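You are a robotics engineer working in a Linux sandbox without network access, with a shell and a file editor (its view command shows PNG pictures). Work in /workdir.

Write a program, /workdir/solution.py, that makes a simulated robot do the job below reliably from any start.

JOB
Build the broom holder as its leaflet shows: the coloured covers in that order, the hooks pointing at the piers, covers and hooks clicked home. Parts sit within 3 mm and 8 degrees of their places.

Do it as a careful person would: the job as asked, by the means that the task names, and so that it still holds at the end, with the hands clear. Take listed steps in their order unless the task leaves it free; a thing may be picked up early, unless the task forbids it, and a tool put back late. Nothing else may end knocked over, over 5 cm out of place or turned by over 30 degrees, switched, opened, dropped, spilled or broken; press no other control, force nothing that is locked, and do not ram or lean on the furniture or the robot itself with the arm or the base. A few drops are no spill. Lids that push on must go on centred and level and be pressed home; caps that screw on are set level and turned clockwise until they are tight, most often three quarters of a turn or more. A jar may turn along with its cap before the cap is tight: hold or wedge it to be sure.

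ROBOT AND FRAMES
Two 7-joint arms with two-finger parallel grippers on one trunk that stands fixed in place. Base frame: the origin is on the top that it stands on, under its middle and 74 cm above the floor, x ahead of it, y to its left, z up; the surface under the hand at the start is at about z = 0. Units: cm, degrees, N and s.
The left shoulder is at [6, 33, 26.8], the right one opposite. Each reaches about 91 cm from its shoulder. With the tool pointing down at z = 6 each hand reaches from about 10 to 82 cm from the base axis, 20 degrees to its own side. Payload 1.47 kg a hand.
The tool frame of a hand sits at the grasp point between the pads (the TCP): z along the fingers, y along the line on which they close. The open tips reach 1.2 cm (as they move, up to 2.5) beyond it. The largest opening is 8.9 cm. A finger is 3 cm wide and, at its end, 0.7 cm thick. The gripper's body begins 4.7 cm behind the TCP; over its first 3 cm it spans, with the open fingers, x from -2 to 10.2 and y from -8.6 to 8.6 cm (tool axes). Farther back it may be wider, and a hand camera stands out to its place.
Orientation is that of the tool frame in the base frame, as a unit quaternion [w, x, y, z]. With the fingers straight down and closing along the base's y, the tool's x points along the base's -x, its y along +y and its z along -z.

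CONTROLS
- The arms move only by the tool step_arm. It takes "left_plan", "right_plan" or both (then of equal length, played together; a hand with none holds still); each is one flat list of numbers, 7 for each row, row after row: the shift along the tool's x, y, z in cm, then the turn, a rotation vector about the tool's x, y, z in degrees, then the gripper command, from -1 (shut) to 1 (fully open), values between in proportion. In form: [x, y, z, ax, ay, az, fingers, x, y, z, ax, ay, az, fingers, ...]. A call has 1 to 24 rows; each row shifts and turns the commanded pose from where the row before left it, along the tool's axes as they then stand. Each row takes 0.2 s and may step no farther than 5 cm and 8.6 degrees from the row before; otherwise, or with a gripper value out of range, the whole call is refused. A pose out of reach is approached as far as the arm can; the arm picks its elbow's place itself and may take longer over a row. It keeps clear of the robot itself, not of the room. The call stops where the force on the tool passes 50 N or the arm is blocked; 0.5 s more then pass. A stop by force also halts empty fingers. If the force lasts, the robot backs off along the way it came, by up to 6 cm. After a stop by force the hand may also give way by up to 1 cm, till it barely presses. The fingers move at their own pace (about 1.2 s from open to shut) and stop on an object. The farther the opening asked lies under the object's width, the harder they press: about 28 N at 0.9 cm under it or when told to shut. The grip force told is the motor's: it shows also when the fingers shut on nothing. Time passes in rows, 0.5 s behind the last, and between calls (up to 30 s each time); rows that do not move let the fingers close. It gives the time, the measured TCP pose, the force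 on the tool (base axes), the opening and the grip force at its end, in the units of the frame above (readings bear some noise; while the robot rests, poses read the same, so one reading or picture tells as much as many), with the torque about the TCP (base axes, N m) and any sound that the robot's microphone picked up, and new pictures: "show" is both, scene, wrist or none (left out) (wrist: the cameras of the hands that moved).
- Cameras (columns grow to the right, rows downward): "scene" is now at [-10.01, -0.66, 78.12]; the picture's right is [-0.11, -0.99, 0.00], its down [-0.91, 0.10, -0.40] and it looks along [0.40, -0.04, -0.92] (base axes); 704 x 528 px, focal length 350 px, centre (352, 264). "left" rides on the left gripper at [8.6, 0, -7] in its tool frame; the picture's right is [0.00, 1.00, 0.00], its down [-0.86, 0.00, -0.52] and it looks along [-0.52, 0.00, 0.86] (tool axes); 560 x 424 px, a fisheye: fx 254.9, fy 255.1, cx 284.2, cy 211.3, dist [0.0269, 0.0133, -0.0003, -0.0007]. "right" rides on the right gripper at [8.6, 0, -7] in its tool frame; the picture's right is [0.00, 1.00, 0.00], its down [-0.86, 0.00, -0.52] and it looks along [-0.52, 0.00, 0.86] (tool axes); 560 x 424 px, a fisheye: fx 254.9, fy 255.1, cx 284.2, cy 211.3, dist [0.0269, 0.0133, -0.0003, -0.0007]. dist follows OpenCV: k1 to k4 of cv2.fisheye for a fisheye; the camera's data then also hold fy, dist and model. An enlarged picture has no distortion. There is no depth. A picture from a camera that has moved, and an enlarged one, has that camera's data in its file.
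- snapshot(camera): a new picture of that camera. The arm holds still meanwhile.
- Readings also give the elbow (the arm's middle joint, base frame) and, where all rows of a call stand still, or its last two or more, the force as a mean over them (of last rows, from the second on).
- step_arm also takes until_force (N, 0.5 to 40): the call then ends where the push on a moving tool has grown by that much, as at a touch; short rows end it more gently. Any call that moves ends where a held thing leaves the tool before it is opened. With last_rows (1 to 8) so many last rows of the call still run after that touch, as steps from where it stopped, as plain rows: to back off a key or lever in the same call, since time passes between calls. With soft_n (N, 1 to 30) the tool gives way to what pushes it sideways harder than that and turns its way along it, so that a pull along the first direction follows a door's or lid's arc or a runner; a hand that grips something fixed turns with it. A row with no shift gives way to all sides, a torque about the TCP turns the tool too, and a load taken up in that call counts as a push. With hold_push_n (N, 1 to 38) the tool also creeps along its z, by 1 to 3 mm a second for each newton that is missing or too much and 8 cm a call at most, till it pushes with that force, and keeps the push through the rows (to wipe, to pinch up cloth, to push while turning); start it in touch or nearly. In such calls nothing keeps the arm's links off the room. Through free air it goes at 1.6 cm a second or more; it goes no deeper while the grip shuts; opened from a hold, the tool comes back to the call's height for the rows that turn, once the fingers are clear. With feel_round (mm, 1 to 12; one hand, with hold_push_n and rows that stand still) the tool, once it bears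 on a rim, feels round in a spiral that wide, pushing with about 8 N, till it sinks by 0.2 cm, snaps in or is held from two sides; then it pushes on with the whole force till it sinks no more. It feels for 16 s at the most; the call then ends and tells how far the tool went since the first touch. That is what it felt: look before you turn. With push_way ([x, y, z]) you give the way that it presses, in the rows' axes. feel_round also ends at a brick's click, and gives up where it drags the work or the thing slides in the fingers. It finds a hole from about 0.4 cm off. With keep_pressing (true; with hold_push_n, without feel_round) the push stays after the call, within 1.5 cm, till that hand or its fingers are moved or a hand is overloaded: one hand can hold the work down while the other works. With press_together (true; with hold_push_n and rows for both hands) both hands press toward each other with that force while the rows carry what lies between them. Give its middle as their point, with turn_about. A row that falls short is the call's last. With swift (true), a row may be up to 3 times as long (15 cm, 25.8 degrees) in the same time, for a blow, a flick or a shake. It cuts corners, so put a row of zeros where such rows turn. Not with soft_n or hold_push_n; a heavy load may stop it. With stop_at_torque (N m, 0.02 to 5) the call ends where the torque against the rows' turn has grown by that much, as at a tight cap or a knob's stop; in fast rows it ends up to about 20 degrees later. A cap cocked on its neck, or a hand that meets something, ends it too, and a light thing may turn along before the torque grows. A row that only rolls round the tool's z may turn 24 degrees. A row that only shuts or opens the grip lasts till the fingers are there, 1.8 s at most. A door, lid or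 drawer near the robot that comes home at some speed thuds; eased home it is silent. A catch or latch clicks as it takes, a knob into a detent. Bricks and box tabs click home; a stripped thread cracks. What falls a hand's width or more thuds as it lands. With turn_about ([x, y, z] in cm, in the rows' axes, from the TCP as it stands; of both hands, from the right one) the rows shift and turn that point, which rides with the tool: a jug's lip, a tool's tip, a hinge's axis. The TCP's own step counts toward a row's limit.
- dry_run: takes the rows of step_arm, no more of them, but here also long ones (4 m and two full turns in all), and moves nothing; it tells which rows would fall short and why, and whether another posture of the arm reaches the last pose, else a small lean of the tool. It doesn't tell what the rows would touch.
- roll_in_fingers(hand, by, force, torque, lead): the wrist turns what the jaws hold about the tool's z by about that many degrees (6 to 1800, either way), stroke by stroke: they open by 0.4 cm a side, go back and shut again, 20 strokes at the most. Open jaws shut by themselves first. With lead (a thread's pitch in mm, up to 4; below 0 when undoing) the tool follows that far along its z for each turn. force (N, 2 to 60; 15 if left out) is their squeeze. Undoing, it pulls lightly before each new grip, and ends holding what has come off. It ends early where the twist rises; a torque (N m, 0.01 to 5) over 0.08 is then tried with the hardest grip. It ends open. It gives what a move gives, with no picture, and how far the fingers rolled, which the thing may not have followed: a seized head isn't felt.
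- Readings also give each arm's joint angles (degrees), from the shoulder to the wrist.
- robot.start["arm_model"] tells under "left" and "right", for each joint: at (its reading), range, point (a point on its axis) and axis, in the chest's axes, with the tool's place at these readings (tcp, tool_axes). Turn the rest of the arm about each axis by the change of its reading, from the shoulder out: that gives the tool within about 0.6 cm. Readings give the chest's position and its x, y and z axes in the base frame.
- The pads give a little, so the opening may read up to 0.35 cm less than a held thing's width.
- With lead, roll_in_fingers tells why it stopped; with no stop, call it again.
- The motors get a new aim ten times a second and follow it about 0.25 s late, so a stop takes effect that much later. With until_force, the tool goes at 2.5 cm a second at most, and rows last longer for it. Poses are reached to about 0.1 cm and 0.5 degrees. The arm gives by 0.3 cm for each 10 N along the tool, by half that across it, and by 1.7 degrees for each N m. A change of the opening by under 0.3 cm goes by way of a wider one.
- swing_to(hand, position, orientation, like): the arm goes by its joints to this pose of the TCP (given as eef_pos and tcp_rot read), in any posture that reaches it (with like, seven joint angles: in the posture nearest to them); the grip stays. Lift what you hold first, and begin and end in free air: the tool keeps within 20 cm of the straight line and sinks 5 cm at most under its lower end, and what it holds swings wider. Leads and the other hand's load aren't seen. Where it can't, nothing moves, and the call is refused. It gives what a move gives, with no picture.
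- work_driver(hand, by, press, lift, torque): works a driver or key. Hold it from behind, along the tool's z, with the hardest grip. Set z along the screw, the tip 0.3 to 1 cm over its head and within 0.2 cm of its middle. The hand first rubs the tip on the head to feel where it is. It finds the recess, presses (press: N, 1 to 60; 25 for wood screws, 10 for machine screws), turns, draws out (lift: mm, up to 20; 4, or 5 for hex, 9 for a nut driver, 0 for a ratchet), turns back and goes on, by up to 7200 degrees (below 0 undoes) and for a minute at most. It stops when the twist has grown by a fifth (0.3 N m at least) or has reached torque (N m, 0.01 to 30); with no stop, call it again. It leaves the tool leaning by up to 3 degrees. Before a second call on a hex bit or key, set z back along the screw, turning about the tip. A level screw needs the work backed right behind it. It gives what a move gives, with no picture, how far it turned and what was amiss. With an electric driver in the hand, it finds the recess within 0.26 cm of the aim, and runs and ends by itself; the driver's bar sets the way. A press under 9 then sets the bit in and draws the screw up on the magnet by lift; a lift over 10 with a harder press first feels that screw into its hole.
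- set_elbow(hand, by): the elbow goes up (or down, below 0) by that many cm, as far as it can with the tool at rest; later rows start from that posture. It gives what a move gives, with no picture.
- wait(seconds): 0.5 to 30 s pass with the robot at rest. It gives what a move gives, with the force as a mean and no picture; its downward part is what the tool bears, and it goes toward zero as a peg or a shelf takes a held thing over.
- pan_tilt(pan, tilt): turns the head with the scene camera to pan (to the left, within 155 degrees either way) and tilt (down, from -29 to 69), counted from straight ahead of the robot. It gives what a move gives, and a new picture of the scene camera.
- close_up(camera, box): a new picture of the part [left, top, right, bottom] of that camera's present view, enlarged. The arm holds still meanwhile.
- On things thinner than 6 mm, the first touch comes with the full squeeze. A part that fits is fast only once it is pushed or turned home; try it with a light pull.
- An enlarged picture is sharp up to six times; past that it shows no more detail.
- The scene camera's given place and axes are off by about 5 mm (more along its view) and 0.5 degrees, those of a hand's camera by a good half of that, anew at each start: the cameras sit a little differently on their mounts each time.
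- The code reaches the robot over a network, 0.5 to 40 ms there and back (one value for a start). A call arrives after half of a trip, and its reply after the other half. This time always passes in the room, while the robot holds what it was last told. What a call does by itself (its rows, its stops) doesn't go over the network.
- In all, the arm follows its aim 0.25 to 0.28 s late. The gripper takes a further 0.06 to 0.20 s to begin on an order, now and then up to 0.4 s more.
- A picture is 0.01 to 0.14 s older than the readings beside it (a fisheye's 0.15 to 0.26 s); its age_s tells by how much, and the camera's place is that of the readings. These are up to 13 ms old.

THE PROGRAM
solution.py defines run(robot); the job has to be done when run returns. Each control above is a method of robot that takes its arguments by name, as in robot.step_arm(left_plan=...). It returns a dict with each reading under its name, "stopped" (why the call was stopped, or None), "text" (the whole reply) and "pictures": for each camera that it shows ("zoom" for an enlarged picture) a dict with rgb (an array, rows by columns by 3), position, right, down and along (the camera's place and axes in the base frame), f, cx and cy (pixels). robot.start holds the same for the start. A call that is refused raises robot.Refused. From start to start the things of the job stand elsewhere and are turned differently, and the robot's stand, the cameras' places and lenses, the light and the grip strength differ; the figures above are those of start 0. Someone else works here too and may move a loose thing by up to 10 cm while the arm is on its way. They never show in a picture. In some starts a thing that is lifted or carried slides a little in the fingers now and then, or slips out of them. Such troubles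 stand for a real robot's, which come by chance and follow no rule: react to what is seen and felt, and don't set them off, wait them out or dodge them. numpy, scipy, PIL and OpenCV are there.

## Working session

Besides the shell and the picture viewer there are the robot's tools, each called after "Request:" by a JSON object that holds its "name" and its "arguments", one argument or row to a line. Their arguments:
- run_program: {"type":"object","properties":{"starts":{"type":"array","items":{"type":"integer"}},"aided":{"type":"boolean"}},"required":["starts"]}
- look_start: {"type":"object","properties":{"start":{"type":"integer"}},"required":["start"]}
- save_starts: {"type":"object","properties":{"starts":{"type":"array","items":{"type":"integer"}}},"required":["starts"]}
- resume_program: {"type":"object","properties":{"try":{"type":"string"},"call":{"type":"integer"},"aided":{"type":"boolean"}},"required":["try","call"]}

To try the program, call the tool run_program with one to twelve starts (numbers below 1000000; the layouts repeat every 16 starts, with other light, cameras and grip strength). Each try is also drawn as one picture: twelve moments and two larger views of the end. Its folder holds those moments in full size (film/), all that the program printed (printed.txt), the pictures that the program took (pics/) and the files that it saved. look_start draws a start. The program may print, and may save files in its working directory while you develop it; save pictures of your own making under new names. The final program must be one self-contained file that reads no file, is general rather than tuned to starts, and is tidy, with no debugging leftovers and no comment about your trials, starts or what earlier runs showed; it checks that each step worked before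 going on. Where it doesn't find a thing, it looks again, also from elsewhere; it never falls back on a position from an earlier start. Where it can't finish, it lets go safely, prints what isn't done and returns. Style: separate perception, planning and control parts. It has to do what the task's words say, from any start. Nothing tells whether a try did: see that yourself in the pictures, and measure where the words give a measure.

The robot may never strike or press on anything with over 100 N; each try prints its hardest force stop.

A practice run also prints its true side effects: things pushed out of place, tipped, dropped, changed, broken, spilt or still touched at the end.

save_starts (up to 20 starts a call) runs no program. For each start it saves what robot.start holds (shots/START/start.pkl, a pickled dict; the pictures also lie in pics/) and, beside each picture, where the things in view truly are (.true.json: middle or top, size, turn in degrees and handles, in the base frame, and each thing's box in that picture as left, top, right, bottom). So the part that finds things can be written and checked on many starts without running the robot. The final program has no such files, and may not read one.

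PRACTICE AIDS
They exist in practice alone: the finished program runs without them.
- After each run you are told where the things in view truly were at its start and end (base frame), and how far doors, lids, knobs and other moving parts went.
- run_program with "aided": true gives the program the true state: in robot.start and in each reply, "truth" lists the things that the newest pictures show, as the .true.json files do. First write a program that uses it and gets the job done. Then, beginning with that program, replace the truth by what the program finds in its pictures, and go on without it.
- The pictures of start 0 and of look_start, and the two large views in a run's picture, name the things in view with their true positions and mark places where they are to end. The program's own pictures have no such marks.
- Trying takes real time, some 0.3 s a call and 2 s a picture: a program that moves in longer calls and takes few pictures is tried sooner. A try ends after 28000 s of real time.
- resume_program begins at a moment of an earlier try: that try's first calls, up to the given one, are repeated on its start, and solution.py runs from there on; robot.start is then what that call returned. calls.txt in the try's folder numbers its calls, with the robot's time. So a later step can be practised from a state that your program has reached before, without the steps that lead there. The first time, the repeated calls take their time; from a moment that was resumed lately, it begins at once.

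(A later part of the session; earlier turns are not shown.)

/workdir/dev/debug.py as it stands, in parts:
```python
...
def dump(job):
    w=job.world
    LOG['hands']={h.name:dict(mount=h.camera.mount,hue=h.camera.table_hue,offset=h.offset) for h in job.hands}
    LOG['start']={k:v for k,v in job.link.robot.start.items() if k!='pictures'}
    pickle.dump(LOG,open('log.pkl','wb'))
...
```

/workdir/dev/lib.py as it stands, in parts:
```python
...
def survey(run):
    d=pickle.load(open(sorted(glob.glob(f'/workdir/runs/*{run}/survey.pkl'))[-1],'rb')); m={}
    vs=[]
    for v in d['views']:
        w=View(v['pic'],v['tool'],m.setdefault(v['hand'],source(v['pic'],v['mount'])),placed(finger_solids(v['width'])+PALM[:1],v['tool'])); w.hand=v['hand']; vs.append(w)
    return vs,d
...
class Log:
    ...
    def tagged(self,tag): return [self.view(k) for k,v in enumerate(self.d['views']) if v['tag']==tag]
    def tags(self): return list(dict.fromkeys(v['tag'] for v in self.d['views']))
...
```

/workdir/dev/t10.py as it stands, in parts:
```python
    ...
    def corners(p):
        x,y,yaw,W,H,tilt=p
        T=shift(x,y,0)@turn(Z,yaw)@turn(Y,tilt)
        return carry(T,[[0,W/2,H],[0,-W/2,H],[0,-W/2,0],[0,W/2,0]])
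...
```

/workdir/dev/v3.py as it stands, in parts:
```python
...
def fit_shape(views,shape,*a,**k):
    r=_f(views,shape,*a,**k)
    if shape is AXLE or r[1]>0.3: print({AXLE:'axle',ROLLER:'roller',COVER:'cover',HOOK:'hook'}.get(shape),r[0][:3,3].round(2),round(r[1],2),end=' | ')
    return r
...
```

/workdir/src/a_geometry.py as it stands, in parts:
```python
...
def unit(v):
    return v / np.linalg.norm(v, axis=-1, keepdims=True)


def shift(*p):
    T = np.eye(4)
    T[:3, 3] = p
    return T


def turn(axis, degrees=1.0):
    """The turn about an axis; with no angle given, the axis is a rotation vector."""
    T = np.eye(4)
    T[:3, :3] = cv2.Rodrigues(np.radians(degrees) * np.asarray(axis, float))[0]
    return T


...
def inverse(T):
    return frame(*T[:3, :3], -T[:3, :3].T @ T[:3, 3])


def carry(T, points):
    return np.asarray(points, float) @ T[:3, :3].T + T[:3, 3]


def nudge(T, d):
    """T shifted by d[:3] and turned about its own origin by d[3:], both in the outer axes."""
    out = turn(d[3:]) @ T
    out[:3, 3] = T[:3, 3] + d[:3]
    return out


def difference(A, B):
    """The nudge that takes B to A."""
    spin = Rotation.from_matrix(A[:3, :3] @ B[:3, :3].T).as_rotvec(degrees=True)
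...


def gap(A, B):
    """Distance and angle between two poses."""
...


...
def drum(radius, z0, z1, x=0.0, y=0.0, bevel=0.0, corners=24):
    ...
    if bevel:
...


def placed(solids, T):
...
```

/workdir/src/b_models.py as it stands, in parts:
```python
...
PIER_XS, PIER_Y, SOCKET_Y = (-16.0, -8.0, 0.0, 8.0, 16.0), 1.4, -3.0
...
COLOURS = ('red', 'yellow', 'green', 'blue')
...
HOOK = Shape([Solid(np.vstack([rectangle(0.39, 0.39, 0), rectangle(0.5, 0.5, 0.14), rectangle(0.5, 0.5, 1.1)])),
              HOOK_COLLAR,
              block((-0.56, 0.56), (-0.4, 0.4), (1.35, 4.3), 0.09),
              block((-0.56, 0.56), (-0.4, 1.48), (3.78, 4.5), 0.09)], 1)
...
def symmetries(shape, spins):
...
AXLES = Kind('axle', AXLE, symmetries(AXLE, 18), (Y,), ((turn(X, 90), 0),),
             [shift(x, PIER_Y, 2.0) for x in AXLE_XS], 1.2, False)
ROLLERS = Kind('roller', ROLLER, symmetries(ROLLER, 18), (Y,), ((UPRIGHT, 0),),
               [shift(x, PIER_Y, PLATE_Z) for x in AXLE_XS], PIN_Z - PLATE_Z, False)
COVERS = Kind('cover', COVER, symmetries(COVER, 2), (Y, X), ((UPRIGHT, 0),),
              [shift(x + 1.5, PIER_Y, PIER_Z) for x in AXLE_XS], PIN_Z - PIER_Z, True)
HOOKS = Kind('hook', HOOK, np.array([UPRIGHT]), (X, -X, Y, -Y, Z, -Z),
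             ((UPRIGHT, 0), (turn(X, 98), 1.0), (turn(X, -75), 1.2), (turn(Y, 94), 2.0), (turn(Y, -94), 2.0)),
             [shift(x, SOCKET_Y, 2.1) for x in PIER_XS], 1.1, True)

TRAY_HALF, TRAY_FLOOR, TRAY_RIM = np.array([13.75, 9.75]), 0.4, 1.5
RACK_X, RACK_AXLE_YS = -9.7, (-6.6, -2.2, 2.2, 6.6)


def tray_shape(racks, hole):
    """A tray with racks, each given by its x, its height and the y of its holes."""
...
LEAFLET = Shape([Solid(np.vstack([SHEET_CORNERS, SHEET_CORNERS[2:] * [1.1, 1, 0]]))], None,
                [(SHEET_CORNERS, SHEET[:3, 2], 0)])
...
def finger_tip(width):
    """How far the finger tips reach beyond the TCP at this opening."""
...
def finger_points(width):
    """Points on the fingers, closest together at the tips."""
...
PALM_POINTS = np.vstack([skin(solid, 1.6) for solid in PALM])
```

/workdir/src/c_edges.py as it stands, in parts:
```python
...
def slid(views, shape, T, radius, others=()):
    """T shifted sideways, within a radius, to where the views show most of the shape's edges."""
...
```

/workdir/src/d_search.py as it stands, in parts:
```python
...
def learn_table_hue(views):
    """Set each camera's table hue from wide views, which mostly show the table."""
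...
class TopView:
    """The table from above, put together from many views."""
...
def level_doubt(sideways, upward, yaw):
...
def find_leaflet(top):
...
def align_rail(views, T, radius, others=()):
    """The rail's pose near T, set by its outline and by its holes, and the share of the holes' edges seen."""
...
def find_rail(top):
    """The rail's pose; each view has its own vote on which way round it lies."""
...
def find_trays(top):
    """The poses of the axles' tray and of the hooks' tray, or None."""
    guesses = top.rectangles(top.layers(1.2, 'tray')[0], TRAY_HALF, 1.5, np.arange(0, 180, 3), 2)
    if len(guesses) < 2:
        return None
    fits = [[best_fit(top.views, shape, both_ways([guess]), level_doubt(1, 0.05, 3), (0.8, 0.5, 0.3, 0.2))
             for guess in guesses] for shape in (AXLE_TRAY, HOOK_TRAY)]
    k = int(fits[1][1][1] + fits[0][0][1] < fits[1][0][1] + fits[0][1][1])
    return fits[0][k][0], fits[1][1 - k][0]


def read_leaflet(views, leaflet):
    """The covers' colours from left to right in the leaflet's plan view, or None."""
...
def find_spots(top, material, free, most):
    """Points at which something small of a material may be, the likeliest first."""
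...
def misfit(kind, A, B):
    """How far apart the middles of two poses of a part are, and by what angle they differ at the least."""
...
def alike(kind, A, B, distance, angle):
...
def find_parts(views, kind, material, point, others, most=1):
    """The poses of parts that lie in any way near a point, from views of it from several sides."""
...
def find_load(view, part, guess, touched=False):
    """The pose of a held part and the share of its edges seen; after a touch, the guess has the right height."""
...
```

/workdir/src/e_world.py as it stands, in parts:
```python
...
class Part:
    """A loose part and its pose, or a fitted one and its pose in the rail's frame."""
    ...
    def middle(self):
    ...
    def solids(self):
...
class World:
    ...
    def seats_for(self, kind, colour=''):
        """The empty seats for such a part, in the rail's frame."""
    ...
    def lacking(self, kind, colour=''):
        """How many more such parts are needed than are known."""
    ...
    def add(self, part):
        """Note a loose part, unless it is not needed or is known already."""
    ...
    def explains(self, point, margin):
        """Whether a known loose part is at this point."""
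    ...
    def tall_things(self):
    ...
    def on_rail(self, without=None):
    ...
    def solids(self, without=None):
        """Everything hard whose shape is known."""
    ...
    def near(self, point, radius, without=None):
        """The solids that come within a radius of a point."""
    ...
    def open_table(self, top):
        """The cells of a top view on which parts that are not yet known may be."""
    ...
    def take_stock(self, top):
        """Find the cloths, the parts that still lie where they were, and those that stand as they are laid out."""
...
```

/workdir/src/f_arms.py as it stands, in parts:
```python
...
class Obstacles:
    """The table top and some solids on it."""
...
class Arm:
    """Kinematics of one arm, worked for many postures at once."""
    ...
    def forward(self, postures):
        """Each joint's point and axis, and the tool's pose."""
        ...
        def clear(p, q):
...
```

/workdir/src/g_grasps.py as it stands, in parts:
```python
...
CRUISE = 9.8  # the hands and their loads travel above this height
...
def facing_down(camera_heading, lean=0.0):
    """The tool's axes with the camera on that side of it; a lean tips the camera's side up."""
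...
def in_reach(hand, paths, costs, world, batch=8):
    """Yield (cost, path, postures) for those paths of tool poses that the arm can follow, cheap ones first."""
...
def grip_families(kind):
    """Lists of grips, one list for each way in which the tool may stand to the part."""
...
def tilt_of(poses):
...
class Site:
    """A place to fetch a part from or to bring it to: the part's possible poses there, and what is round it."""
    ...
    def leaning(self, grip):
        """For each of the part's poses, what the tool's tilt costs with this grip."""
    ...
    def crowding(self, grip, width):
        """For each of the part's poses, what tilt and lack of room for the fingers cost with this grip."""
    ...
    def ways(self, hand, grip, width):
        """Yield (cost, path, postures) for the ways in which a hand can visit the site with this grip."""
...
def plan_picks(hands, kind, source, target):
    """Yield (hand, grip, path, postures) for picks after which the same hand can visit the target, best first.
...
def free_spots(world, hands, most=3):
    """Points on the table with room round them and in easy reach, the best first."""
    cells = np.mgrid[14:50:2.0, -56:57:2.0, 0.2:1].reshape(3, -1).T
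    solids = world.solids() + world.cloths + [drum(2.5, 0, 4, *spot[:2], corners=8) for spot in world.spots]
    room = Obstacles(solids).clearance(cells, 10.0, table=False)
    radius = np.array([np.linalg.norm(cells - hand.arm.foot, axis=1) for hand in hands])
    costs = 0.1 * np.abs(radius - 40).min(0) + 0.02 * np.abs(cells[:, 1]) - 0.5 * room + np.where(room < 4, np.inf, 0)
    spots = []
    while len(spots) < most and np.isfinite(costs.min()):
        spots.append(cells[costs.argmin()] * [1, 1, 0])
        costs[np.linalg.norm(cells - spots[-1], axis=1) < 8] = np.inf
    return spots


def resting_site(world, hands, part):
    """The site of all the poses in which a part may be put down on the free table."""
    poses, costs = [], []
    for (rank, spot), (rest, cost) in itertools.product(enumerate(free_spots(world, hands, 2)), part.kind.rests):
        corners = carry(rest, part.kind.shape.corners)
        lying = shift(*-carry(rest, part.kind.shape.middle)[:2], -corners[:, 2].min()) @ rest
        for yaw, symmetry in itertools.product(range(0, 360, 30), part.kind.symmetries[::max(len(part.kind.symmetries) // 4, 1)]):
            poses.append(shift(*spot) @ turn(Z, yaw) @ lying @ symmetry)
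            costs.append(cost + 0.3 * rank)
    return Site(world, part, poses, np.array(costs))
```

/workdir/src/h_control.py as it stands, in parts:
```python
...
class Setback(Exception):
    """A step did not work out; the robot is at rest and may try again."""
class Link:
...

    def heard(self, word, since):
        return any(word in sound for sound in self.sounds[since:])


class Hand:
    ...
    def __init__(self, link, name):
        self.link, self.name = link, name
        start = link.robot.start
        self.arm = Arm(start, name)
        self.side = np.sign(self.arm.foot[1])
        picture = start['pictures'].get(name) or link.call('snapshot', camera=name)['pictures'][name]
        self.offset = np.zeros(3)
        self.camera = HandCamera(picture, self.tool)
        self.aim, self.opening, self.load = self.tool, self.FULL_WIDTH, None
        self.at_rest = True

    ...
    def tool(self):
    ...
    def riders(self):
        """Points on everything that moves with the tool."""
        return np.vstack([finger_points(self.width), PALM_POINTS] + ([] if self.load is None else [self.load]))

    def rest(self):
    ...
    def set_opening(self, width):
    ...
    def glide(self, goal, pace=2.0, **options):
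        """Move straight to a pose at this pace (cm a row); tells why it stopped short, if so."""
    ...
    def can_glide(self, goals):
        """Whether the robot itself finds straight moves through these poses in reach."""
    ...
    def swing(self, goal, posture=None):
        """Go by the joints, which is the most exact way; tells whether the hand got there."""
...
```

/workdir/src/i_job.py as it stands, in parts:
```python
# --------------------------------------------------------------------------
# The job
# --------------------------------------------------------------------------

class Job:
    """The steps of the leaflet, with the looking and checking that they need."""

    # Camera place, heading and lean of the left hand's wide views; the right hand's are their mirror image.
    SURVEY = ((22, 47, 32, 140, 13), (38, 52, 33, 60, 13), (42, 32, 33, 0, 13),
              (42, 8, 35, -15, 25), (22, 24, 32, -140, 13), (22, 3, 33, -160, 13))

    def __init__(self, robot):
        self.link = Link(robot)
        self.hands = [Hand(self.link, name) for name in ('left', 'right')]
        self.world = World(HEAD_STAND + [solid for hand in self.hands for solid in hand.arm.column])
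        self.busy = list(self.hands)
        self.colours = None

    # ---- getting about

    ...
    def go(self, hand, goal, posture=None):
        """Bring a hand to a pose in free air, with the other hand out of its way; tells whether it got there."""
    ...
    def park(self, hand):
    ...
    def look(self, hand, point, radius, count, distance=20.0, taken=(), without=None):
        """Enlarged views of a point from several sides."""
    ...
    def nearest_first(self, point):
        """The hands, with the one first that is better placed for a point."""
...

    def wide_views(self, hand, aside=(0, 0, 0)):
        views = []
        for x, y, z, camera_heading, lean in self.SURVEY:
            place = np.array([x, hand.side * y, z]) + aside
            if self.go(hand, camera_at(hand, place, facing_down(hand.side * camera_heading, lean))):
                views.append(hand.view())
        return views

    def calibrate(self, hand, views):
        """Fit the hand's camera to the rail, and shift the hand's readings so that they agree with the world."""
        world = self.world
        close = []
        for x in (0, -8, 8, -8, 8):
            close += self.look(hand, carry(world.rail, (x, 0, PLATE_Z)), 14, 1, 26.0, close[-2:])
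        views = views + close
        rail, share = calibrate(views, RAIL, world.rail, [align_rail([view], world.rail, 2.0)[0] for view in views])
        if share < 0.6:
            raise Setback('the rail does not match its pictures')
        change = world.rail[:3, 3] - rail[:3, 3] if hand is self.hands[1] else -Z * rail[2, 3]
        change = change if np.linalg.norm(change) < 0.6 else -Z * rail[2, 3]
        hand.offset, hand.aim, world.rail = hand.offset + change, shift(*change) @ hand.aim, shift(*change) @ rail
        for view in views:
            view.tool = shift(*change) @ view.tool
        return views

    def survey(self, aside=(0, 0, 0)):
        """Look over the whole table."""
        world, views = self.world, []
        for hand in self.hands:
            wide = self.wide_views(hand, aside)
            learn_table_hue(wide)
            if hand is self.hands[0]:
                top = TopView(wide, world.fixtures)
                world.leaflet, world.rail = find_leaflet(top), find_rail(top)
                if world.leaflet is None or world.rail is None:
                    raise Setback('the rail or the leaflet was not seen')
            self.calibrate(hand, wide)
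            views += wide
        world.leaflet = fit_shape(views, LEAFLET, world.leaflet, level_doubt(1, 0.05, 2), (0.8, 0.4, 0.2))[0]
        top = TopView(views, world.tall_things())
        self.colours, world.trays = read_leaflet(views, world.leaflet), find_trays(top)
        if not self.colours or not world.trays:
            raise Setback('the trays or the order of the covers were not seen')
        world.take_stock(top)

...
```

```bash
cd /workdir && sed -i 's/both_ways(\[guess\]), level_doubt(1, 0.05, 3)/both_ways([guess]), level_doubt(1, 0.005, 3)/' src/d_search.py && python3 - <<'E'
p='src/g_grasps.py'; s=open(p).read()
s=s.replace("solids = world.solids() + world.cloths + [drum(2.5, 0, 4, *spot[:2], corners=8) for spot in world.spots]\n    room = Obstacles(solids)","room = Obstacles(world.solids() + world.cloths)")
s=s.rstrip('\n')+'''


def lying_site(world, part):
    return Site(world, part, part.pose @ part.kind.symmetries)


def seat_site(world, part):
    """The site of all the empty seats that suit a part."""
    poses = [world.rail @ seat @ part.kind.symmetries for seat in world.seats_for(part.kind, part.colour)]
    return Site(world, part, np.concatenate(poses), steepest=50.0, fussiness=1.0)


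def pressing_ways(world, hand, part):
    """Yield (cost, path, postures) for setting the shut finger tips just above a fitted part."""
    top = world.rail @ part.pose @ shift(0, 0, part.kind.shape.corners[:, 2].max() + 0.4)
    tools = [shift(*top[:3, 3]) @ facing_down(h, lean) @ shift(0, 0, -finger_tip(0)) for h in range(0, 360, 30) for lean in (0, -15)]
    paths = [[shift(0, 0, CRUISE + 1 - top[2, 3]) @ tool, tool] for tool in tools]
    yield from in_reach(hand, paths, [0.03 * tilt_of(tool) + 0.004 * gap(tool, hand.tool)[1] for tool in tools], world)


'''
open(p,'w').write(s)

p='src/h_control.py'; s=open(p).read()
s=s.replace('''    def heard(self, word, since):
        return any(word in sound for sound in self.sounds[since:])
''','''    def clicks(self):
        """How many parts have been heard to snap home and not to pop out again."""
        return sum(sound.count('snap') - sound.count('pop') for sound in self.sounds)
''')
s=s.replace('''        self.aim, self.opening, self.load = self.tool, self.FULL_WIDTH, None
''','''        self.aim, self.opening = self.tool, self.FULL_WIDTH
        self.load = None  # the part that is held, with its pose in the tool's frame
''')
s=s.replace('''        return np.vstack([finger_points(self.width), PALM_POINTS] + ([] if self.load is None else [self.load]))
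''','''        held = [solid.corners for solid in self.load.solids] if self.load else []
        return np.vstack([finger_points(self.width), PALM_POINTS] + held)
''')
open(p,'w').write(s)

p='src/b_models.py'; s=open(p).read()
s=s.replace('''             [shift(x, SOCKET_Y, 2.1) for x in PIER_XS], 1.1, True)
''','''             [shift(x, SOCKET_Y, 2.1) for x in PIER_XS], 1.1, True)
STEPS = (AXLES, ROLLERS, COVERS, HOOKS)

# By the material that a search goes for: the tint by which it shows from near, and the parts made of it.
MATERIALS = {'steel': ('steel', [(AXLES, '')]), **{colour: (colour, [(COVERS, colour)]) for colour in COLOURS},
             'black': ('dark', [(HOOKS, ''), (ROLLERS, '')])}
''')
open(p,'w').write(s)

p='src/i_job.py'; s=open(p).read()
i=s.index("    def survey(self")
head=s[:i]
head=head.replace('''# The job
''','''# Control 2: getting about and looking
''').replace('''class Job:
    """The steps of the leaflet, with the looking and checking that they need."""
''','''class Scout:
    """Moves the hands through free air, one at a time, and keeps the knowledge of the table up to date."""
''').replace('''        self.busy = list(self.hands)
        self.colours = None
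''','''        self.busy, self.calibrated, self.surveys = list(self.hands), [], 0
''').replace('''    def wide_views(self, hand, aside=(0, 0, 0)):
        views = []
        for x, y, z, camera_heading, lean in self.SURVEY:
            place = np.array([x, hand.side * y, z]) + aside
''','''    def wide_views(self, hand):
        """Whole pictures of the hand's side of the table, from other places at each survey."""
        views, aside = [], self.ASIDE[self.surveys % len(self.ASIDE)]
        for x, y, z, camera_heading, lean in self.SURVEY:
            place = np.array([x, hand.side * y, z]) + aside
''').replace('''(22, 3, 33, -160, 13))
''','''(22, 3, 33, -160, 13))
    ASIDE = ((0, 0, 0), (-2, 4, -3), (1, -4, -4), (-4, 0, 2))
''').replace('''            view.tool = shift(*change) @ view.tool
        return views
''','''            view.tool = shift(*change) @ view.tool
        self.calibrated.append(hand)
''')
body='''    def survey(self):
        """Look over the whole table with both hands, and find everything anew."""
        world, views = self.world, []
        try:
            for hand in self.hands:
                wide = self.wide_views(hand)
                if hand not in self.calibrated:
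                    learn_table_hue(wide)
                    if not self.calibrated:
                        top = TopView(wide, world.fixtures)
                        world.leaflet, world.rail = seen(find_leaflet(top), 'leaflet'), seen(find_rail(top), 'rail')
                    self.calibrate(hand, wide)
                views += wide
        finally:
            self.surveys += 1
        world.leaflet = fit_shape(views, LEAFLET, world.leaflet, level_doubt(1, 0.05, 2), (0.8, 0.4, 0.2))[0]
        world.order = world.order or seen(read_leaflet(views, world.leaflet), 'order of the covers')
        top = TopView(views, world.tall_things())
        world.rail, share = align_rail(views, world.rail, 1.0, world.on_rail())
        if share < 0.45:
            world.rail = seen(find_rail(top), 'rail')
        world.trays = seen(find_trays(top), 'trays')
        world.take_stock(top)
        self.complete_stock(top)

    def complete_stock(self, top):
        """Look closely at the spots where the parts may be that are still lacking."""
        world = self.world
        for material, (_, sorts) in MATERIALS.items():
            if any(world.lacking(*sort) for sort in sorts):
                for spot in find_spots(top, material, world.open_table(top), 12):
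                    if any(world.lacking(*sort) for sort in sorts) and not world.explains(spot, 1.8):
                        self.inspect(spot, material)

    def inspect(self, point, material):
        """Look at a spot from all sides, and note the lacking parts of this material that lie there."""
        world, views = self.world, []
        for hand in self.nearest_first(point):
            if len(views) < 3:
                views += self.look(hand, point, 5.5, 4 - len(views), taken=views)
        tint, sorts = MATERIALS[material]
        for kind, colour in sorts:
            if len(views) > 1 and world.lacking(kind, colour):
                for T in find_parts(views, kind, tint, point, world.near(point, 10), world.lacking(kind, colour)):
                    world.add(Part(kind, T, colour))

    def look_again(self, part, point):
        """Forget where a part was, and look for it round a point."""
        world = self.world
        world.loose = [other for other in world.loose if other is not part]
        self.inspect(point, next(name for name, (_, sorts) in MATERIALS.items() if (part.kind, part.colour) in sorts))

    def begin(self):
        """Draw both hands up and back, away from the leaflet."""
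        for hand in self.hands:
            x, y, z = hand.tool[:3, 3]
            hand.glide(shift(min(38 - x, 0), 0, max(29 - z, 0)) @ hand.aim, 4.0)


def seen(finding, name):
    if finding is None:
        raise Setback(f'the {name} could not be made out')
    return finding


'''
open('src/i_scout.py','w').write(head+body)
import os; os.remove('src/i_job.py')
E
cat > src/j_job.py <<'E'
# --------------------------------------------------------------------------
# Control 3: picking, fitting and checking, in the order of the leaflet
# --------------------------------------------------------------------------

class Job(Scout):
    """Builds the holder."""

    HOVER = 0.35  # how far above the first contact a guarded descent begins

    def __init__(self, robot):
        super().__init__(robot)
        self.failed = []  # the tool poses at which a pick went wrong

    # ---- picking

    def approach(self, part, target):
        """Bring a hand to where it can see a part and take it with a grip that suits the target."""
        source = lying_site(self.world, part)
        plans = plan_picks(self.nearest_first(part.middle), part.kind, source, target)
        fresh = (plan for plan in plans if not any((np.array(gap(plan[2][1], T)) < (0.6, 12)).all() for T in self.failed))
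        for hand, grip, path, postures in itertools.islice(fresh, 8):
            if self.go(hand, path[0], postures[0]) and hand.can_glide(path[1:]):
                hand.set_opening(source.opening(path[1], grip.width))
                return hand, grip, path
        return None

    def confirm(self, hand, part):
        """See that a part still lies where it was found; gives the small move by which it is off."""
        view, others = hand.view(part.middle, 4.5), self.world.near(part.middle, 12, part)
        guess = slid([view], part.kind.shape, part.pose, 0.5, others)
        T, share = fit_shape([view], part.kind.shape, guess, level_doubt(0.3, 0.01, 3), (0.25, 0.12, 0.06), others)
        if share < 0.45:
            self.look_again(part, part.middle)
            raise Setback(f'the {part.name} was not where it had been')
        move, part.pose = T @ inverse(part.pose), T
        return move

    def pick(self, part, hand, grip, path):
        """Take the part from where the hand hovers, and lift it clear."""
        back, at, lifted = self.confirm(hand, part) @ path
        if gap(back, hand.aim)[0] > 0.1:
            hand.swing(back)
        hand.glide(at, 0.5, until_force=6.0)
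        reached = gap(hand.tool, at)[0] < 0.45
        wide = hand.opening
        if reached:
            hand.set_opening(0)
        if not reached or abs(hand.width - grip.width) > 0.35:
            self.failed.append(at)
            hand.set_opening(wide)
            hand.glide(back, 1.0)
            self.look_again(part, part.middle)
            raise Setback(f'the {part.name} was not gripped')
        held = inverse(grip.pose)
        off = difference(inverse(hand.tool) @ at @ held, held) * [1, 0, 1, 0, 1, 0]
        self.world.loose.remove(part)
        hand.load = Part(part.kind, nudge(held, off), part.colour)
        hand.glide(lifted, 0.5, until_force=25.0)

    # ---- carrying

    def check_load(self, hand):
        """Raise a setback if the hand no longer holds its part."""
        if hand.width < 0.5:
            part, hand.load = hand.load, None
            raise Setback(f'the {part.name} slipped out of the fingers')

    def sight_load(self, hand, touched_at=None):
        """Measure how the part sits in the fingers; touched_at is the height of its origin, if that is known."""
        self.check_load(hand)
        guess = hand.tool @ hand.load.pose
        if touched_at is not None:
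            guess[2, 3] = touched_at
        view = hand.view(carry(guess, hand.load.kind.shape.middle), 4.0)
        self.check_load(hand)
        T, share = find_load(view, hand.load, guess, touched_at is not None)
        if share > 0.4:
            hand.load.pose = inverse(view.tool) @ T

    def bring(self, hand, site):
        """Carry the load to above the best of a site's poses; gives that pose."""
        self.check_load(hand)
        held = hand.load.pose
        for _, (back, at, lifted), postures in itertools.islice(site.ways(hand, inverse(held), hand.width), 6):
            if self.go(hand, lifted, postures[2]) and hand.can_glide([at, back]):
                return at @ held
            self.check_load(hand)
        raise Setback(f'there is no way to bring the {hand.load.name} to its place')

    def let_go(self, hand, site):
        """Open the fingers and draw them back along themselves."""
        opening = site.opening(hand.tool, hand.width)
        hand.load = None
        hand.set_opening(opening)
        tips = carry(hand.aim, finger_points(hand.width))[:, 2].min()
        hand.glide(hand.aim @ shift(0, 0, -max((CRUISE - tips) / -hand.aim[2, 2], 4.0)), 1.0)

    def put_down(self, hand):
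        """Set the load down on the free table."""
        part = hand.load
        site = resting_site(self.world, self.hands, part)
        pose = self.bring(hand, site)
        self.sight_load(hand)
        goal = pose @ inverse(part.pose)
        hand.swing(shift(0, 0, 1.0) @ goal)
        hand.glide(shift(0, 0, -0.8) @ goal, 0.15, until_force=2.5)
        self.check_load(hand)
        self.let_go(hand, site)
        self.look_again(part, carry(pose, part.kind.shape.middle))

    # ---- fitting

    def sight_rail(self, hand):
        """Measure where the rail is now; gives the move by which it was off."""
        world, view = self.world, hand.view()
        view.screens += placed(hand.load.solids, view.tool) if hand.load else []
        rail, share = align_rail([view], world.rail, 0.8, world.on_rail())
        if share < 0.45:
            raise Setback('the rail was not where it had been')
        rail[2, 3] = 0
        move, world.rail = rail @ inverse(world.rail), rail
        return move

    def push(self, hand, goal, clicks):
        """Lower the hand in ever firmer touches till it is at the goal, or a part snaps; gives its height above it."""
        before = self.link.clicks()
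        for force in (4.0, 7.0, 10.0):
            hand.glide(shift(0, 0, -0.5) @ goal, 0.2, until_force=force)
            above = hand.tool[2, 3] - goal[2, 3]
            if self.link.clicks() > before:
                return 0.0
            if above < 0.15 and not clicks:
                break
        return above

    def insert(self, hand):
        """Fit the load to one of its seats."""
        world, part, kind = self.world, hand.load, hand.load.kind
        pose = self.bring(hand, seat_site(world, part))
        pose = self.sight_rail(hand) @ pose
        self.sight_load(hand)
        for attempt in range(4):
            goal = pose @ inverse(part.pose)
            if not hand.swing(shift(0, 0, kind.entry + self.HOVER) @ goal):
                raise Setback(f'the {part.name} did not get to its seat')
            above = self.push(hand, goal, kind.clicks)
            self.check_load(hand)
            if above < 0.5 * min(kind.entry, 1.0):
                break
            self.sight_load(hand, pose[2, 3] + kind.entry)
            hand.glide(shift(0, 0, 1.0) @ hand.aim)
            pose = self.sight_rail(hand) @ pose
        else:
            raise Setback(f'the {part.name} did not go in')
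        self.let_go(hand, seat_site(world, part))
        part.pose = min(world.seats_for(kind, part.colour), key=lambda seat: misfit(kind, world.rail @ seat, pose)[0])
        world.fitted.append(part)
        self.check_fit(hand, part)

    def sits_home(self, views, part):
        """Whether a fitted part is seen in its seat."""
        seat = self.world.rail @ part.pose
        others = self.world.near(seat[:3, 3], 14, part)
        T, share = fit_shape(views, part.kind.shape, seat, [0.1, 0.1, 0.3, 2, 2, 3], (0.3, 0.15, 0.08), others)
        return share > 0.45 and alike(part.kind, T, seat, 0.28, 6)

    def check_fit(self, hand, part):
        """See a part in its seat; press it if it stands high, and take it as loose if it is not there."""
        point = carry(self.world.rail, part.middle)
        if self.sits_home([hand.view(point, 4.5)], part):
            return
        self.sight_rail(hand)
        if self.sits_home(self.look(hand, point, 4.5, 2, without=part), part):
            return
        self.world.fitted.remove(part)
        self.look_again(part, point)
        raise Setback(f'the {part.name} is not in its seat')

    def press(self, part):
        """Press a fitted part down with the shut finger tips."""
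        for hand in self.nearest_first(carry(self.world.rail, part.middle)):
            for _, (above, at), postures in itertools.islice(pressing_ways(self.world, hand, part), 3):
                if self.go(hand, above, postures[0]):
                    above, at = self.sight_rail(hand) @ np.array([above, at])
                    hand.set_opening(0)
                    hand.swing(shift(0, 0, 0.6) @ at)
                    self.push(hand, shift(0, 0, -0.5) @ at, True)
                    hand.glide(above)
                    hand.set_opening(hand.FULL_WIDTH)
                    return

    def unclicked(self):
        return sum(part.kind.clicks for part in self.world.fitted) - self.link.clicks()

    def click_home(self):
        """Press the covers and hooks, the newest first, till each has been heard to snap."""
        for part in self.world.fitted[::-1]:
            if part.kind.clicks and self.unclicked() > 0:
                self.press(part)

    # ---- the order of the work

    def fit_one(self, kind):
        """Fit the handiest part of a kind; if none can go straight to its seat, lay one down afresh."""
        world = self.world
        parts = sorted((part for part in world.loose if part.kind is kind),
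                       key=lambda part: (abs(part.pose[2, 2]) < 0.9, -part.middle[1]))
        if not parts:
            return self.survey()
        for part in parts:
            plan = self.approach(part, seat_site(world, part))
            if plan:
                self.pick(part, *plan)
                self.insert(plan[0])
                return self.click_home()
        for part in parts:
            plan = self.approach(part, resting_site(world, self.hands, part))
            if plan:
                self.pick(part, *plan)
                return self.put_down(plan[0])
        self.failed.clear()
        world.loose = [part for part in world.loose if part.kind is not kind]
        raise Setback(f'no {kind.name} can be gripped')

    def recover(self):
        """Free the hands after a setback."""
        for hand in self.hands:
            if hand.load:
                self.put_down(hand)

    def build(self):
        self.begin()
        for kind in STEPS:
            for _ in range(3 * len(kind.seats) + 6):
                if not self.world.seats_for(kind):
                    break
                try:
                    self.recover()
                    self.fit_one(kind)
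                except Setback as setback:
                    print(f'Trying again: {setback}.')
            if self.world.seats_for(kind):
                return

    def finish(self):
        """Let go of everything, clear the hands away and tell what is not done."""
        for hand in self.hands:
            if hand.load:
                hand.glide(shift(0, 0, -hand.aim[2, 3]) @ hand.aim, 0.5, until_force=3.0)
                hand.load = None
                hand.set_opening(hand.width + 1.5)
        for hand in list(self.busy):
            self.park(hand)
        for kind in STEPS:
            if self.world.seats_for(kind):
                print(f'Not done: {len(self.world.seats_for(kind))} of the {kind.name}s are not fitted.')
        if self.unclicked() > 0:
            print(f'Not done: {self.unclicked()} of the covers and hooks did not click.')


def run(robot):
    job = Job(robot)
    job.build()
    job.finish()
E
cat > dev/p1.py <<'E'
exec(open('/workdir/dev/lib.py').read())
class FakeHand(Hand):
    def __init__(self,start,name):
        self.name=name; self.arm=Arm(start,name); self.side=np.sign(self.arm.foot[1]); self.load=None
        self.q=np.array([-self.side*20.,-15,0,125,0,70,0])
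    posture=property(lambda s:s.q); tool=property(lambda s:s.arm.forward(s.q[None])[2][0]); width=8.9
def plan_all(w,hands,kinds=STEPS):
    for kind in STEPS:
        while w.seats_for(kind):
            parts=sorted((p for p in w.loose if p.kind is kind),key=lambda part: (abs(part.pose[2, 2]) < 0.9, -part.middle[1]))
            if not parts: print('no part'); return
            if kind not in kinds:
                p=parts[0]; w.loose.remove(p); w.fitted.append(Part(kind,w.seats_for(kind,p.colour)[0],p.colour)); continue
            t0=time.time(); done=False
            for mode in ('seat','rest'):
              for p in parts:
                hs=sorted(hands,key=lambda h:np.linalg.norm(p.middle-h.arm.foot))
                tg=seat_site(w,p) if mode=='seat' else resting_site(w,hands,p); src=lying_site(w,p)
                pl=next(plan_picks(hs,kind,src,tg),None)
                if not pl: print('   no',mode,'plan',p.name,p.middle.round(1),round(time.time()-t0,1)); continue
                h,g,path,q=pl; c,pp,qq=next(tg.ways(h,g.pose,g.width)); pose=pp[1]@inverse(g.pose)
                print(f'{mode} {p.name:12s}',p.middle.round(1),'up',p.pose[2,:3].round(1),h.name,'w',g.width,'gc %.2f'%g.cost,'grip',g.pose[:3,3].round(1),g.pose[:3,1].round(1),'tilt %.0f->%.0f'%(tilt_of(path[1]),tilt_of(pp[1])),'open',src.opening(path[1],g.width),tg.opening(pp[1],g.width),'pc %.2f'%c,carry(inverse(w.rail),pose[:3,3]).round(0) if mode=='seat' else (pose[:3,3].round(1),pose[2,:3].round(1)),'%.1fs'%(time.time()-t0))
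                if mode=='seat':
                    w.loose.remove(p); w.fitted.append(Part(kind,min(w.seats_for(kind,p.colour),key=lambda s:misfit(kind,w.rail@s,pose)[0]),p.colour))
                else: p.pose=pose
                done=True; break
              if done: break
            if not done: print('STUCK'); return
if __name__=='__main__':
  for run in sys.argv[1:]:
    L=Log(run); w=L.world(); print('==',run)
    f=f'/tmp/{run}_hooks.pkl'
    if not os.path.exists(f):
        Ts=[]
        for tag in L.tags()[1:]:
            vs=L.tagged(tag); p=vs[0].point; Ts+=find_parts(vs,HOOKS,'dark',p,w.near(p,10),1)
        pickle.dump(Ts,open(f,'wb'))
    for T in pickle.load(open(f,'rb')): w.add(Part(HOOKS,T))
    plan_all(w,[FakeHand(L.d['start'],n) for n in ('left','right')])
E
time python3 dev/p1.py start96 start115
```

```text
< truncated: earlier output is in /tmp/bash_jobs.1000/420009cb81d6/stdout >
ook         [42.  50.   0.7] up [-1.   0.  -0.1] left w 1.6 gc 1.01 grip [-2.1  0.   0.8] [ 0. -1.  0.] tilt 11->11 open 3.4 3.4 pc 3.20 (array([15.8, -4.6,  0.9]), array([-1. ,  0. , -0.1])) 1.8s
   no seat plan hook [14.  -6.   0.7] 0.2
rest hook         [14.  -6.   0.7] up [-1.   0.  -0.1] right w 1.6 gc 1.02 grip [-2.1  0.   0.8] [0. 1. 0.] tilt 11->11 open 3.4 3.4 pc 3.28 (array([16.1,  5.2,  0.9]), array([-1. ,  0. , -0.1])) 6.4s
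   no seat plan hook [14.   6.   0.7] 0.2
rest hook         [14.   6.   0.7] up [-1.   0.  -0.1] left w 1.6 gc 1.01 grip [-2.1  0.   0.8] [ 0. -1.  0.] tilt 11->11 open 3.4 3.4 pc 2.23 (array([40.2, 48.6,  0.9]), array([-1. ,  0. , -0.1])) 2.7s
   no seat plan hook [42.  50.   0.7] 0.3
rest hook         [42.  50.   0.7] up [-1.   0.  -0.1] left w 1.6 gc 1.01 grip [-2.1  0.   0.8] [ 0. -1.  0.] tilt 11->11 open 3.4 3.4 pc 3.20 (array([15.8, -4.6,  0.9]), array([-1. ,  0. , -0.1])) 1.6s
   no seat plan hook [14.  -6.   0.7] 0.2
rest hook         [14.  -6.   0.7] up [-1.   0.  -0.1] right w 1.6 gc 1.02 grip [-2.1  0.   0.8] [0. 1. 0.] tilt 11->11 open 3.4 3.4 pc 3.28 (array([16.1,  5.2,  0.9]), array([-1. ,  0. , -0.1])) 6.8s
   no seat plan hook [14.   6.   0.7] 0.2
rest hook         [14.   6.   0.7] up [-1.   0.  -0.1] left w 1.6 gc 1.01 grip [-2.1  0.   0.8] [ 0. -1.  0.] tilt 11->11 open 3.4 3.4 pc 2.23 (array([40.2, 48.6,  0.9]), array([-1. ,  0. , -0.1])) 2.8s
   no seat plan hook [42.  50.   0.7] 0.2
rest hook         [42.  50.   0.7] up [-1.   0.  -0.1] left w 1.6 gc 1.01 grip [-2.1  0.   0.8] [ 0. -1.  0.] tilt 11->11 open 3.4 3.4 pc 3.20 (array([15.8, -4.6,  0.9]), array([-1. ,  0. , -0.1])) 1.5s
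   no seat plan hook [14.  -6.   0.7] 0.2
rest hook         [14.  -6.   0.7] up [-1.   0.  -0.1] right w 1.6 gc 1.02 grip [-2.1  0.   0.8] [0. 1. 0.] tilt 11->11 open 3.4 3.4 pc 3.28 (array([16.1,  5.2,  0.9]), array([-1. ,  0. , -0.1])) 6.4s
   no seat plan hook [14.   6.   0.7] 0.2
rest hook         [14.   6.   0.7] up [-1.   0.  -0.1] left w 1.6 gc 1.01 grip [-2.1  0.   0.8] [ 0. -1.  0.] tilt 11->11 open 3.4 3.4 pc 2.23 (array([40.2, 48.6,  0.9]), array([-1. ,  0. , -0.1])) 2.5s
   no seat plan hook [42.  50.   0.7] 0.3
rest hook         [42.  50.   0.7] up [-1.   0.  -0.1] left w 1.6 gc 1.01 grip [-2.1  0.   0.8] [ 0. -1.  0.] tilt 11->11 open 3.4 3.4 pc 3.20 (array([15.8, -4.6,  0.9]), array([-1. ,  0. , -0.1])) 1.6s
   no seat plan hook [14.  -6.   0.7] 0.2
rest hook         [14.  -6.   0.7] up [-1.   0.  -0.1] right w 1.6 gc 1.02 grip [-2.1  0.   0.8] [0. 1. 0.] tilt 11->11 open 3.4 3.4 pc 3.28 (array([16.1,  5.2,  0.9]), array([-1. ,  0. , -0.1])) 6.5s
   no seat plan hook [14.   6.   0.7] 0.2
rest hook         [14.   6.   0.7] up [-1.   0.  -0.1] left w 1.6 gc 1.01 grip [-2.1  0.   0.8] [ 0. -1.  0.] tilt 11->11 open 3.4 3.4 pc 2.23 (array([40.2, 48.6,  0.9]), array([-1. ,  0. , -0.1])) 2.4s
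   no seat plan hook [42.  50.   0.7] 0.2
rest hook         [42.  50.   0.7] up [-1.   0.  -0.1] left w 1.6 gc 1.01 grip [-2.1  0.   0.8] [ 0. -1.  0.] tilt 11->11 open 3.4 3.4 pc 3.20 (array([15.8, -4.6,  0.9]), array([-1. ,  0. , -0.1])) 1.4s
   no seat plan hook [14.  -6.   0.7] 0.2
rest hook         [14.  -6.   0.7] up [-1.   0.  -0.1] right w 1.6 gc 1.02 grip [-2.1  0.   0.8] [0. 1. 0.] tilt 11->11 open 3.4 3.4 pc 3.28 (array([16.1,  5.2,  0.9]), array([-1. ,  0. , -0.1])) 5.9s
   no seat plan hook [14.   6.   0.7] 0.2
rest hook         [14.   6.   0.7] up [-1.   0.  -0.1] left w 1.6 gc 1.01 grip [-2.1  0.   0.8] [ 0. -1.  0.] tilt 11->11 open 3.4 3.4 pc 2.23 (array([40.2, 48.6,  0.9]), array([-1. ,  0. , -0.1])) 2.7s
   no seat plan hook [42.  50.   0.7] 0.3
rest hook         [42.  50.   0.7] up [-1.   0.  -0.1] left w 1.6 gc 1.01 grip [-2.1  0.   0.8] [ 0. -1.  0.] tilt 11->11 open 3.4 3.4 pc 3.20 (array([15.8, -4.6,  0.9]), array([-1. ,  0. , -0.1])) 1.3s
   no seat plan hook [14.  -6.   0.7] 0.2
rest hook         [14.  -6.   0.7] up [-1.   0.  -0.1] right w 1.6 gc 1.02 grip [-2.1  0.   0.8]
Still running in the background as job /tmp/bash_jobs.1000/420009cb81d6 (pid 2616).
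```

```bash
kill -- -$(cat /tmp/bash_jobs.1000/420009cb81d6/pid); head -28 /tmp/bash_jobs.1000/420009cb81d6/stdout | cut -c1-220
```

```text
== start96
seat axle         [18.2 35.1  2.8] up [-0. -0.  1.] left w 0.8 gc 0.52 grip [-0.6  0.   4.7] [0. 1. 0.] tilt 30->30 open 2.6 2.6 pc 1.30 [-11.   1.   2.] 2.0s
seat axle         [18.2 30.7  2.8] up [-0. -0.  1.] left w 0.8 gc 0.52 grip [-0.6  0.   4.7] [0. 1. 0.] tilt 30->30 open 2.6 2.6 pc 1.31 [-3.  1.  2.] 1.5s
seat axle         [18.2 26.3  2.8] up [-0. -0.  1.] left w 0.8 gc 0.52 grip [-0.6  0.   4.7] [0. 1. 0.] tilt 30->30 open 2.6 2.6 pc 1.31 [5. 1. 2.] 1.3s
seat axle         [18.2 21.9  2.8] up [-0. -0.  1.] right w 0.8 gc 0.52 grip [0.  0.  4.5] [0. 1. 0.] tilt 0->0 open 2.6 2.6 pc 0.58 [13.  1.  2.] 1.2s
seat roller       [44.9 25.4  1.3] up [0. 0. 1.] left w 3.3 gc 0.57 grip [0.  0.  2.7] [0. 1. 0.] tilt 0->0 open 5.1 5.1 pc 0.50 [-11.   1.   3.] 0.8s
seat roller       [ 4.3 13.4  1.3] up [-0. -0.  1.] left w 3.3 gc 0.65 grip [0.4 0.  3. ] [0. 1. 0.] tilt 15->15 open 5.1 5.1 pc 0.75 [13.  1.  3.] 1.5s
seat roller       [38.2  6.4  1.3] up [0. 0. 1.] left w 3.3 gc 0.57 grip [0.  0.  2.7] [0. 1. 0.] tilt 0->0 open 5.1 5.1 pc 0.53 [-3.  1.  3.] 0.2s
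seat roller       [ 37.4 -11.3   1.3] up [ 0. -0.  1.] right w 3.3 gc 0.57 grip [0.  0.  2.7] [0. 1. 0.] tilt 0->0 open 5.1 5.1 pc 0.36 [5. 1. 3.] 0.2s
seat blue cover   [ 27.4 -29.2   0.9] up [ 0. -0.  1.] left w 3.8 gc 0.57 grip [-0.9  0.   2.5] [0. 1. 0.] tilt 0->0 open 5.6 5.6 pc 0.74 [15.  1.  6.] 2.1s
seat yellow cover [ 37.3 -32.2   0.9] up [0. 0. 1.] right w 3.8 gc 0.57 grip [-0.9  0.   2.5] [0. 1. 0.] tilt 0->0 open 5.6 5.6 pc 0.35 [-2.  1.  6.] 0.1s
seat red cover    [ 44.6 -40.3   0.5] up [-0.  0.  1.] right w 3.8 gc 0.62 grip [-0.6  0.   2.6] [0. 1. 0.] tilt 0->0 open 5.6 5.6 pc 0.36 [-10.   1.   6.] 0.2s
seat green cover  [ 35.5 -41.9   0.9] up [0. 0. 1.] right w 3.8 gc 0.62 grip [-0.6  0.   2.6] [0. 1. 0.] tilt 0->0 open 4.6 5.6 pc 0.36 [7. 1. 6.] 0.1s
seat hook         [ 14.6 -28.7   2.6] up [-0. -0.  1.] right w 1.1 gc 0.54 grip [0.  1.3 4.9] [1. 0. 0.] tilt 45->45 open 2.9 2.9 pc 1.53 [-16.  -3.   2.] 6.5s
seat hook         [ 23.6 -34.    2.7] up [-0.  0.  1.] right w 1.1 gc 0.52 grip [0.  0.8 5. ] [1. 0. 0.] tilt 15->15 open 2.9 2.9 pc 0.40 [ 8. -3.  2.] 0.4s
seat hook         [ 15.7 -44.7   2.6] up [ 0. -0.  1.] right w 1.1 gc 0.47 grip [0.  0.3 4.8] [1. 0. 0.] tilt 0->0 open 2.9 2.9 pc 0.33 [-0. -3.  2.] 1.7s
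   no seat plan hook [ 15.6 -37.1   2.1] 0.3
   no seat plan hook [ 23.3 -48.7   0.7] 0.4
rest hook         [ 15.6 -37.1   2.1] up [-1.   0.   0.1] right w 0.8 gc 1.15 grip [-2.5  0.   3.4] [ 0. -1.  0.] tilt 39->45 open 2.6 2.6 pc 3.19 (array([13.7, -5.8,  0. ]), array([0., 0., 1.])) 5.2s
seat hook         [14.  -6.   2.2] up [0. 0. 1.] right w 1.1 gc 0.52 grip [0.  0.8 5. ] [1. 0. 0.] tilt 15->15 open 2.9 2.9 pc 0.40 [16. -3.  2.] 0.3s
   no seat plan hook [ 23.3 -48.7   0.7] 0.2
rest hook         [ 23.3 -48.7   0.7] up [-1.  -0.  -0.1] right w 0.7 gc 1.71 grip [-2.2  2.4  4.1] [0. 0. 1.] tilt 4->4 open 2.5 2.5 pc 2.93 (array([12.6, -4.2,  0.9]), array([-1. ,  0. , -0.1])) 5.2s
   no seat plan hook [14.  -6.   0.7] 0.1
rest hook         [14.  -6.   0.7] up [-1.   0.  -0.1] left w 1.6 gc 1.11 grip [-2.2  0.   1. ] [ 0. -1.  0.] tilt 19->19 open 3.4 3.4 pc 2.24 (array([40.2, 48.6,  0.9]), array([-1. ,  0. , -0.1])) 4.6s
   no seat plan hook [42.  50.   0.7] 0.2
rest hook         [42.  50.   0.7] up [-1.   0.  -0.1] left w 1.6 gc 1.01 grip [-2.1  0.   0.8] [ 0. -1.  0.] tilt 11->11 open 3.4 3.4 pc 3.20 (array([15.8, -4.6,  0.9]), array([-1. ,  0. , -0.1])) 1.0s
   no seat plan hook [14.  -6.   0.7] 0.1
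rest hook         [14.  -6.   0.7] up [-1.   0.  -0.1] right w 1.6 gc 1.02 grip [-2.1  0.   0.8] [0. 1. 0.] tilt 11->11 open 3.4 3.4 pc 3.28 (array([16.1,  5.2,  0.9]), array([-1. ,  0. , -0.1])) 5.1s
```

```bash
cd /workdir && cat > dev/p2.py <<'E'
__name__='x'
exec(open('/workdir/dev/p1.py').read())
L=Log('start96'); w=L.world(); hands=[FakeHand(L.d['start'],n) for n in ('left','right')]
for kind in STEPS[:3]:
    for p in [p for p in w.loose if p.kind is kind]:
        w.loose.remove(p); w.fitted.append(Part(kind,w.seats_for(kind,p.colour)[0],p.colour))
rest=HOOKS.rests[int(sys.argv[1])][0]; c=carry(rest,HOOK.corners)
p=Part(HOOKS,shift(28,-52,-c[:,2].min())@turn(Z,-90)@rest); w.loose.append(p); print(p.pose)
src=lying_site(w,p); tg=seat_site(w,p)
for fam in grip_families(HOOKS):
    g=fam[0]; a,b=src.leaning(g.pose).min(),tg.leaning(g.pose).min()
    if np.isfinite(a+b):
        ok1=[np.isfinite(src.crowding(g.pose,g.width).min()) for g in fam]; ok2=[np.isfinite(tg.crowding(g.pose,g.width).min()) for g in fam]
        both=[g for g,x,y in zip(fam,ok1,ok2) if x and y]
        print(g.pose[:3,1],g.pose[:3,2],len(fam),sum(ok1),sum(ok2),len(both),[(g.width,round(float(g.cost),2)) for g in both[:3]], [(next(src.ways(hands[1],g.pose,g.width),[None])[0],next(tg.ways(hands[1],g.pose,g.width),[None])[0]) for g in both[:1]])
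E
timeout 200 python3 dev/p2.py 3
```

```text
[[ -0.      1.      0.     28.   ]
 [  0.07    0.     -0.998 -52.   ]
 [ -0.998   0.     -0.07    0.892]
 [  0.      0.      0.      1.   ]]
[0. 1. 0.] [ 0.707  0.    -0.707] 205 41 5 4 [(np.float64(0.8), 1.71), (np.float64(0.8), 2.17), (np.float64(0.8), 2.53)] [(np.float64(2.12138003608413), None)]
[ 0. -1.  0.] [ 0.707  0.    -0.707] 211 45 5 4 [(np.float64(0.8), 1.71), (np.float64(0.8), 2.18), (np.float64(0.8), 2.54)] [(None, None)]
```

```bash
cd /workdir && python3 - <<'E'
p='src/g_grasps.py'; s=open(p).read()
i=s.index("def resting_site"); j=s.index("def lying_site")
s=s[:i]+'''def resting_site(world, hands, part, rests):
    """The site of the poses in which a part may be put down on the free table.

    A part that lies is best left with its top toward the nearer arm, which can then lean over it.
    """
    kind, poses, costs = part.kind, [], []
    for (rank, spot), (rest, cost) in itertools.product(enumerate(free_spots(world, hands, 2)), rests):
        corners = carry(rest, kind.shape.corners)
        lying = shift(*-carry(rest, kind.shape.middle)[:2], -corners[:, 2].min()) @ rest
        outward = min((spot - hand.arm.foot for hand in hands), key=np.linalg.norm)
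        for yaw, symmetry in itertools.product(range(0, 360, 30), kind.symmetries[::max(len(kind.symmetries) // 4, 1)]):
            poses.append(shift(*spot) @ turn(Z, yaw) @ lying @ symmetry)
            costs.append(cost + 0.3 * rank + unit(outward) @ poses[-1][:3, 2] + 1)
    return Site(world, part, poses, np.array(costs))


'''+s[j:]
open(p,'w').write(s)
E
sed -i 's/tg=seat_site(w,p)$/tg=resting_site(w,hands,p,HOOKS.rests[:1]); print(free_spots(w,hands))/' dev/p2.py; sed -i 's/src.ways(hands\[1\],g.pose,g.width),\[None\])\[0\],next(tg.ways(hands\[1\],g.pose,g.width),\[None\])\[0\]) for g in both\[:1\]/src.ways(hands[1],g.pose,g.width),[None])[0],next(tg.ways(hands[1],g.pose,g.width),[None])[0]) for g in both[:2]/' dev/p2.py;  timeout 300 python3 dev/p2.py 3 | sed 's/np.float64//g'
```

```text
[[ -0.      1.      0.     28.   ]
 [  0.07    0.     -0.998 -52.   ]
 [ -0.998   0.     -0.07    0.892]
 [  0.      0.      0.      1.   ]]
[array([42., 50.,  0.]), array([14., -6.,  0.]), array([14.,  6.,  0.])]
[0. 1. 0.] [ 0.866  0.    -0.5  ] 213 52 154 22 [((1.9), 1.48), ((0.8), 1.49), ((1.9), 1.53)] [((1.6500099725805555), None), ((1.6600646200221068), None)]
[0. 1. 0.] [ 0.707  0.    -0.707] 205 41 186 28 [((0.8), 1.14), ((0.8), 1.31), ((1.9), 1.48)] [((2.127630614650591), None), ((2.1255306181150733), None)]
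[ 0. -1.  0.] [ 0.707  0.    -0.707] 211 45 188 28 [((0.8), 1.15), ((0.8), 1.32), ((1.9), 1.47)] [(None, (3.521047905101569)), (None, (3.515899149653392))]
[ 0. -1.  0.] [ 0.866  0.    -0.5  ] 210 47 151 17 [((1.9), 1.49), ((0.8), 1.51), ((1.9), 1.53)] [((1.3056387073804396), (4.977650212746955)), ((1.3041001988379168), (5.2561989753958045))]
```

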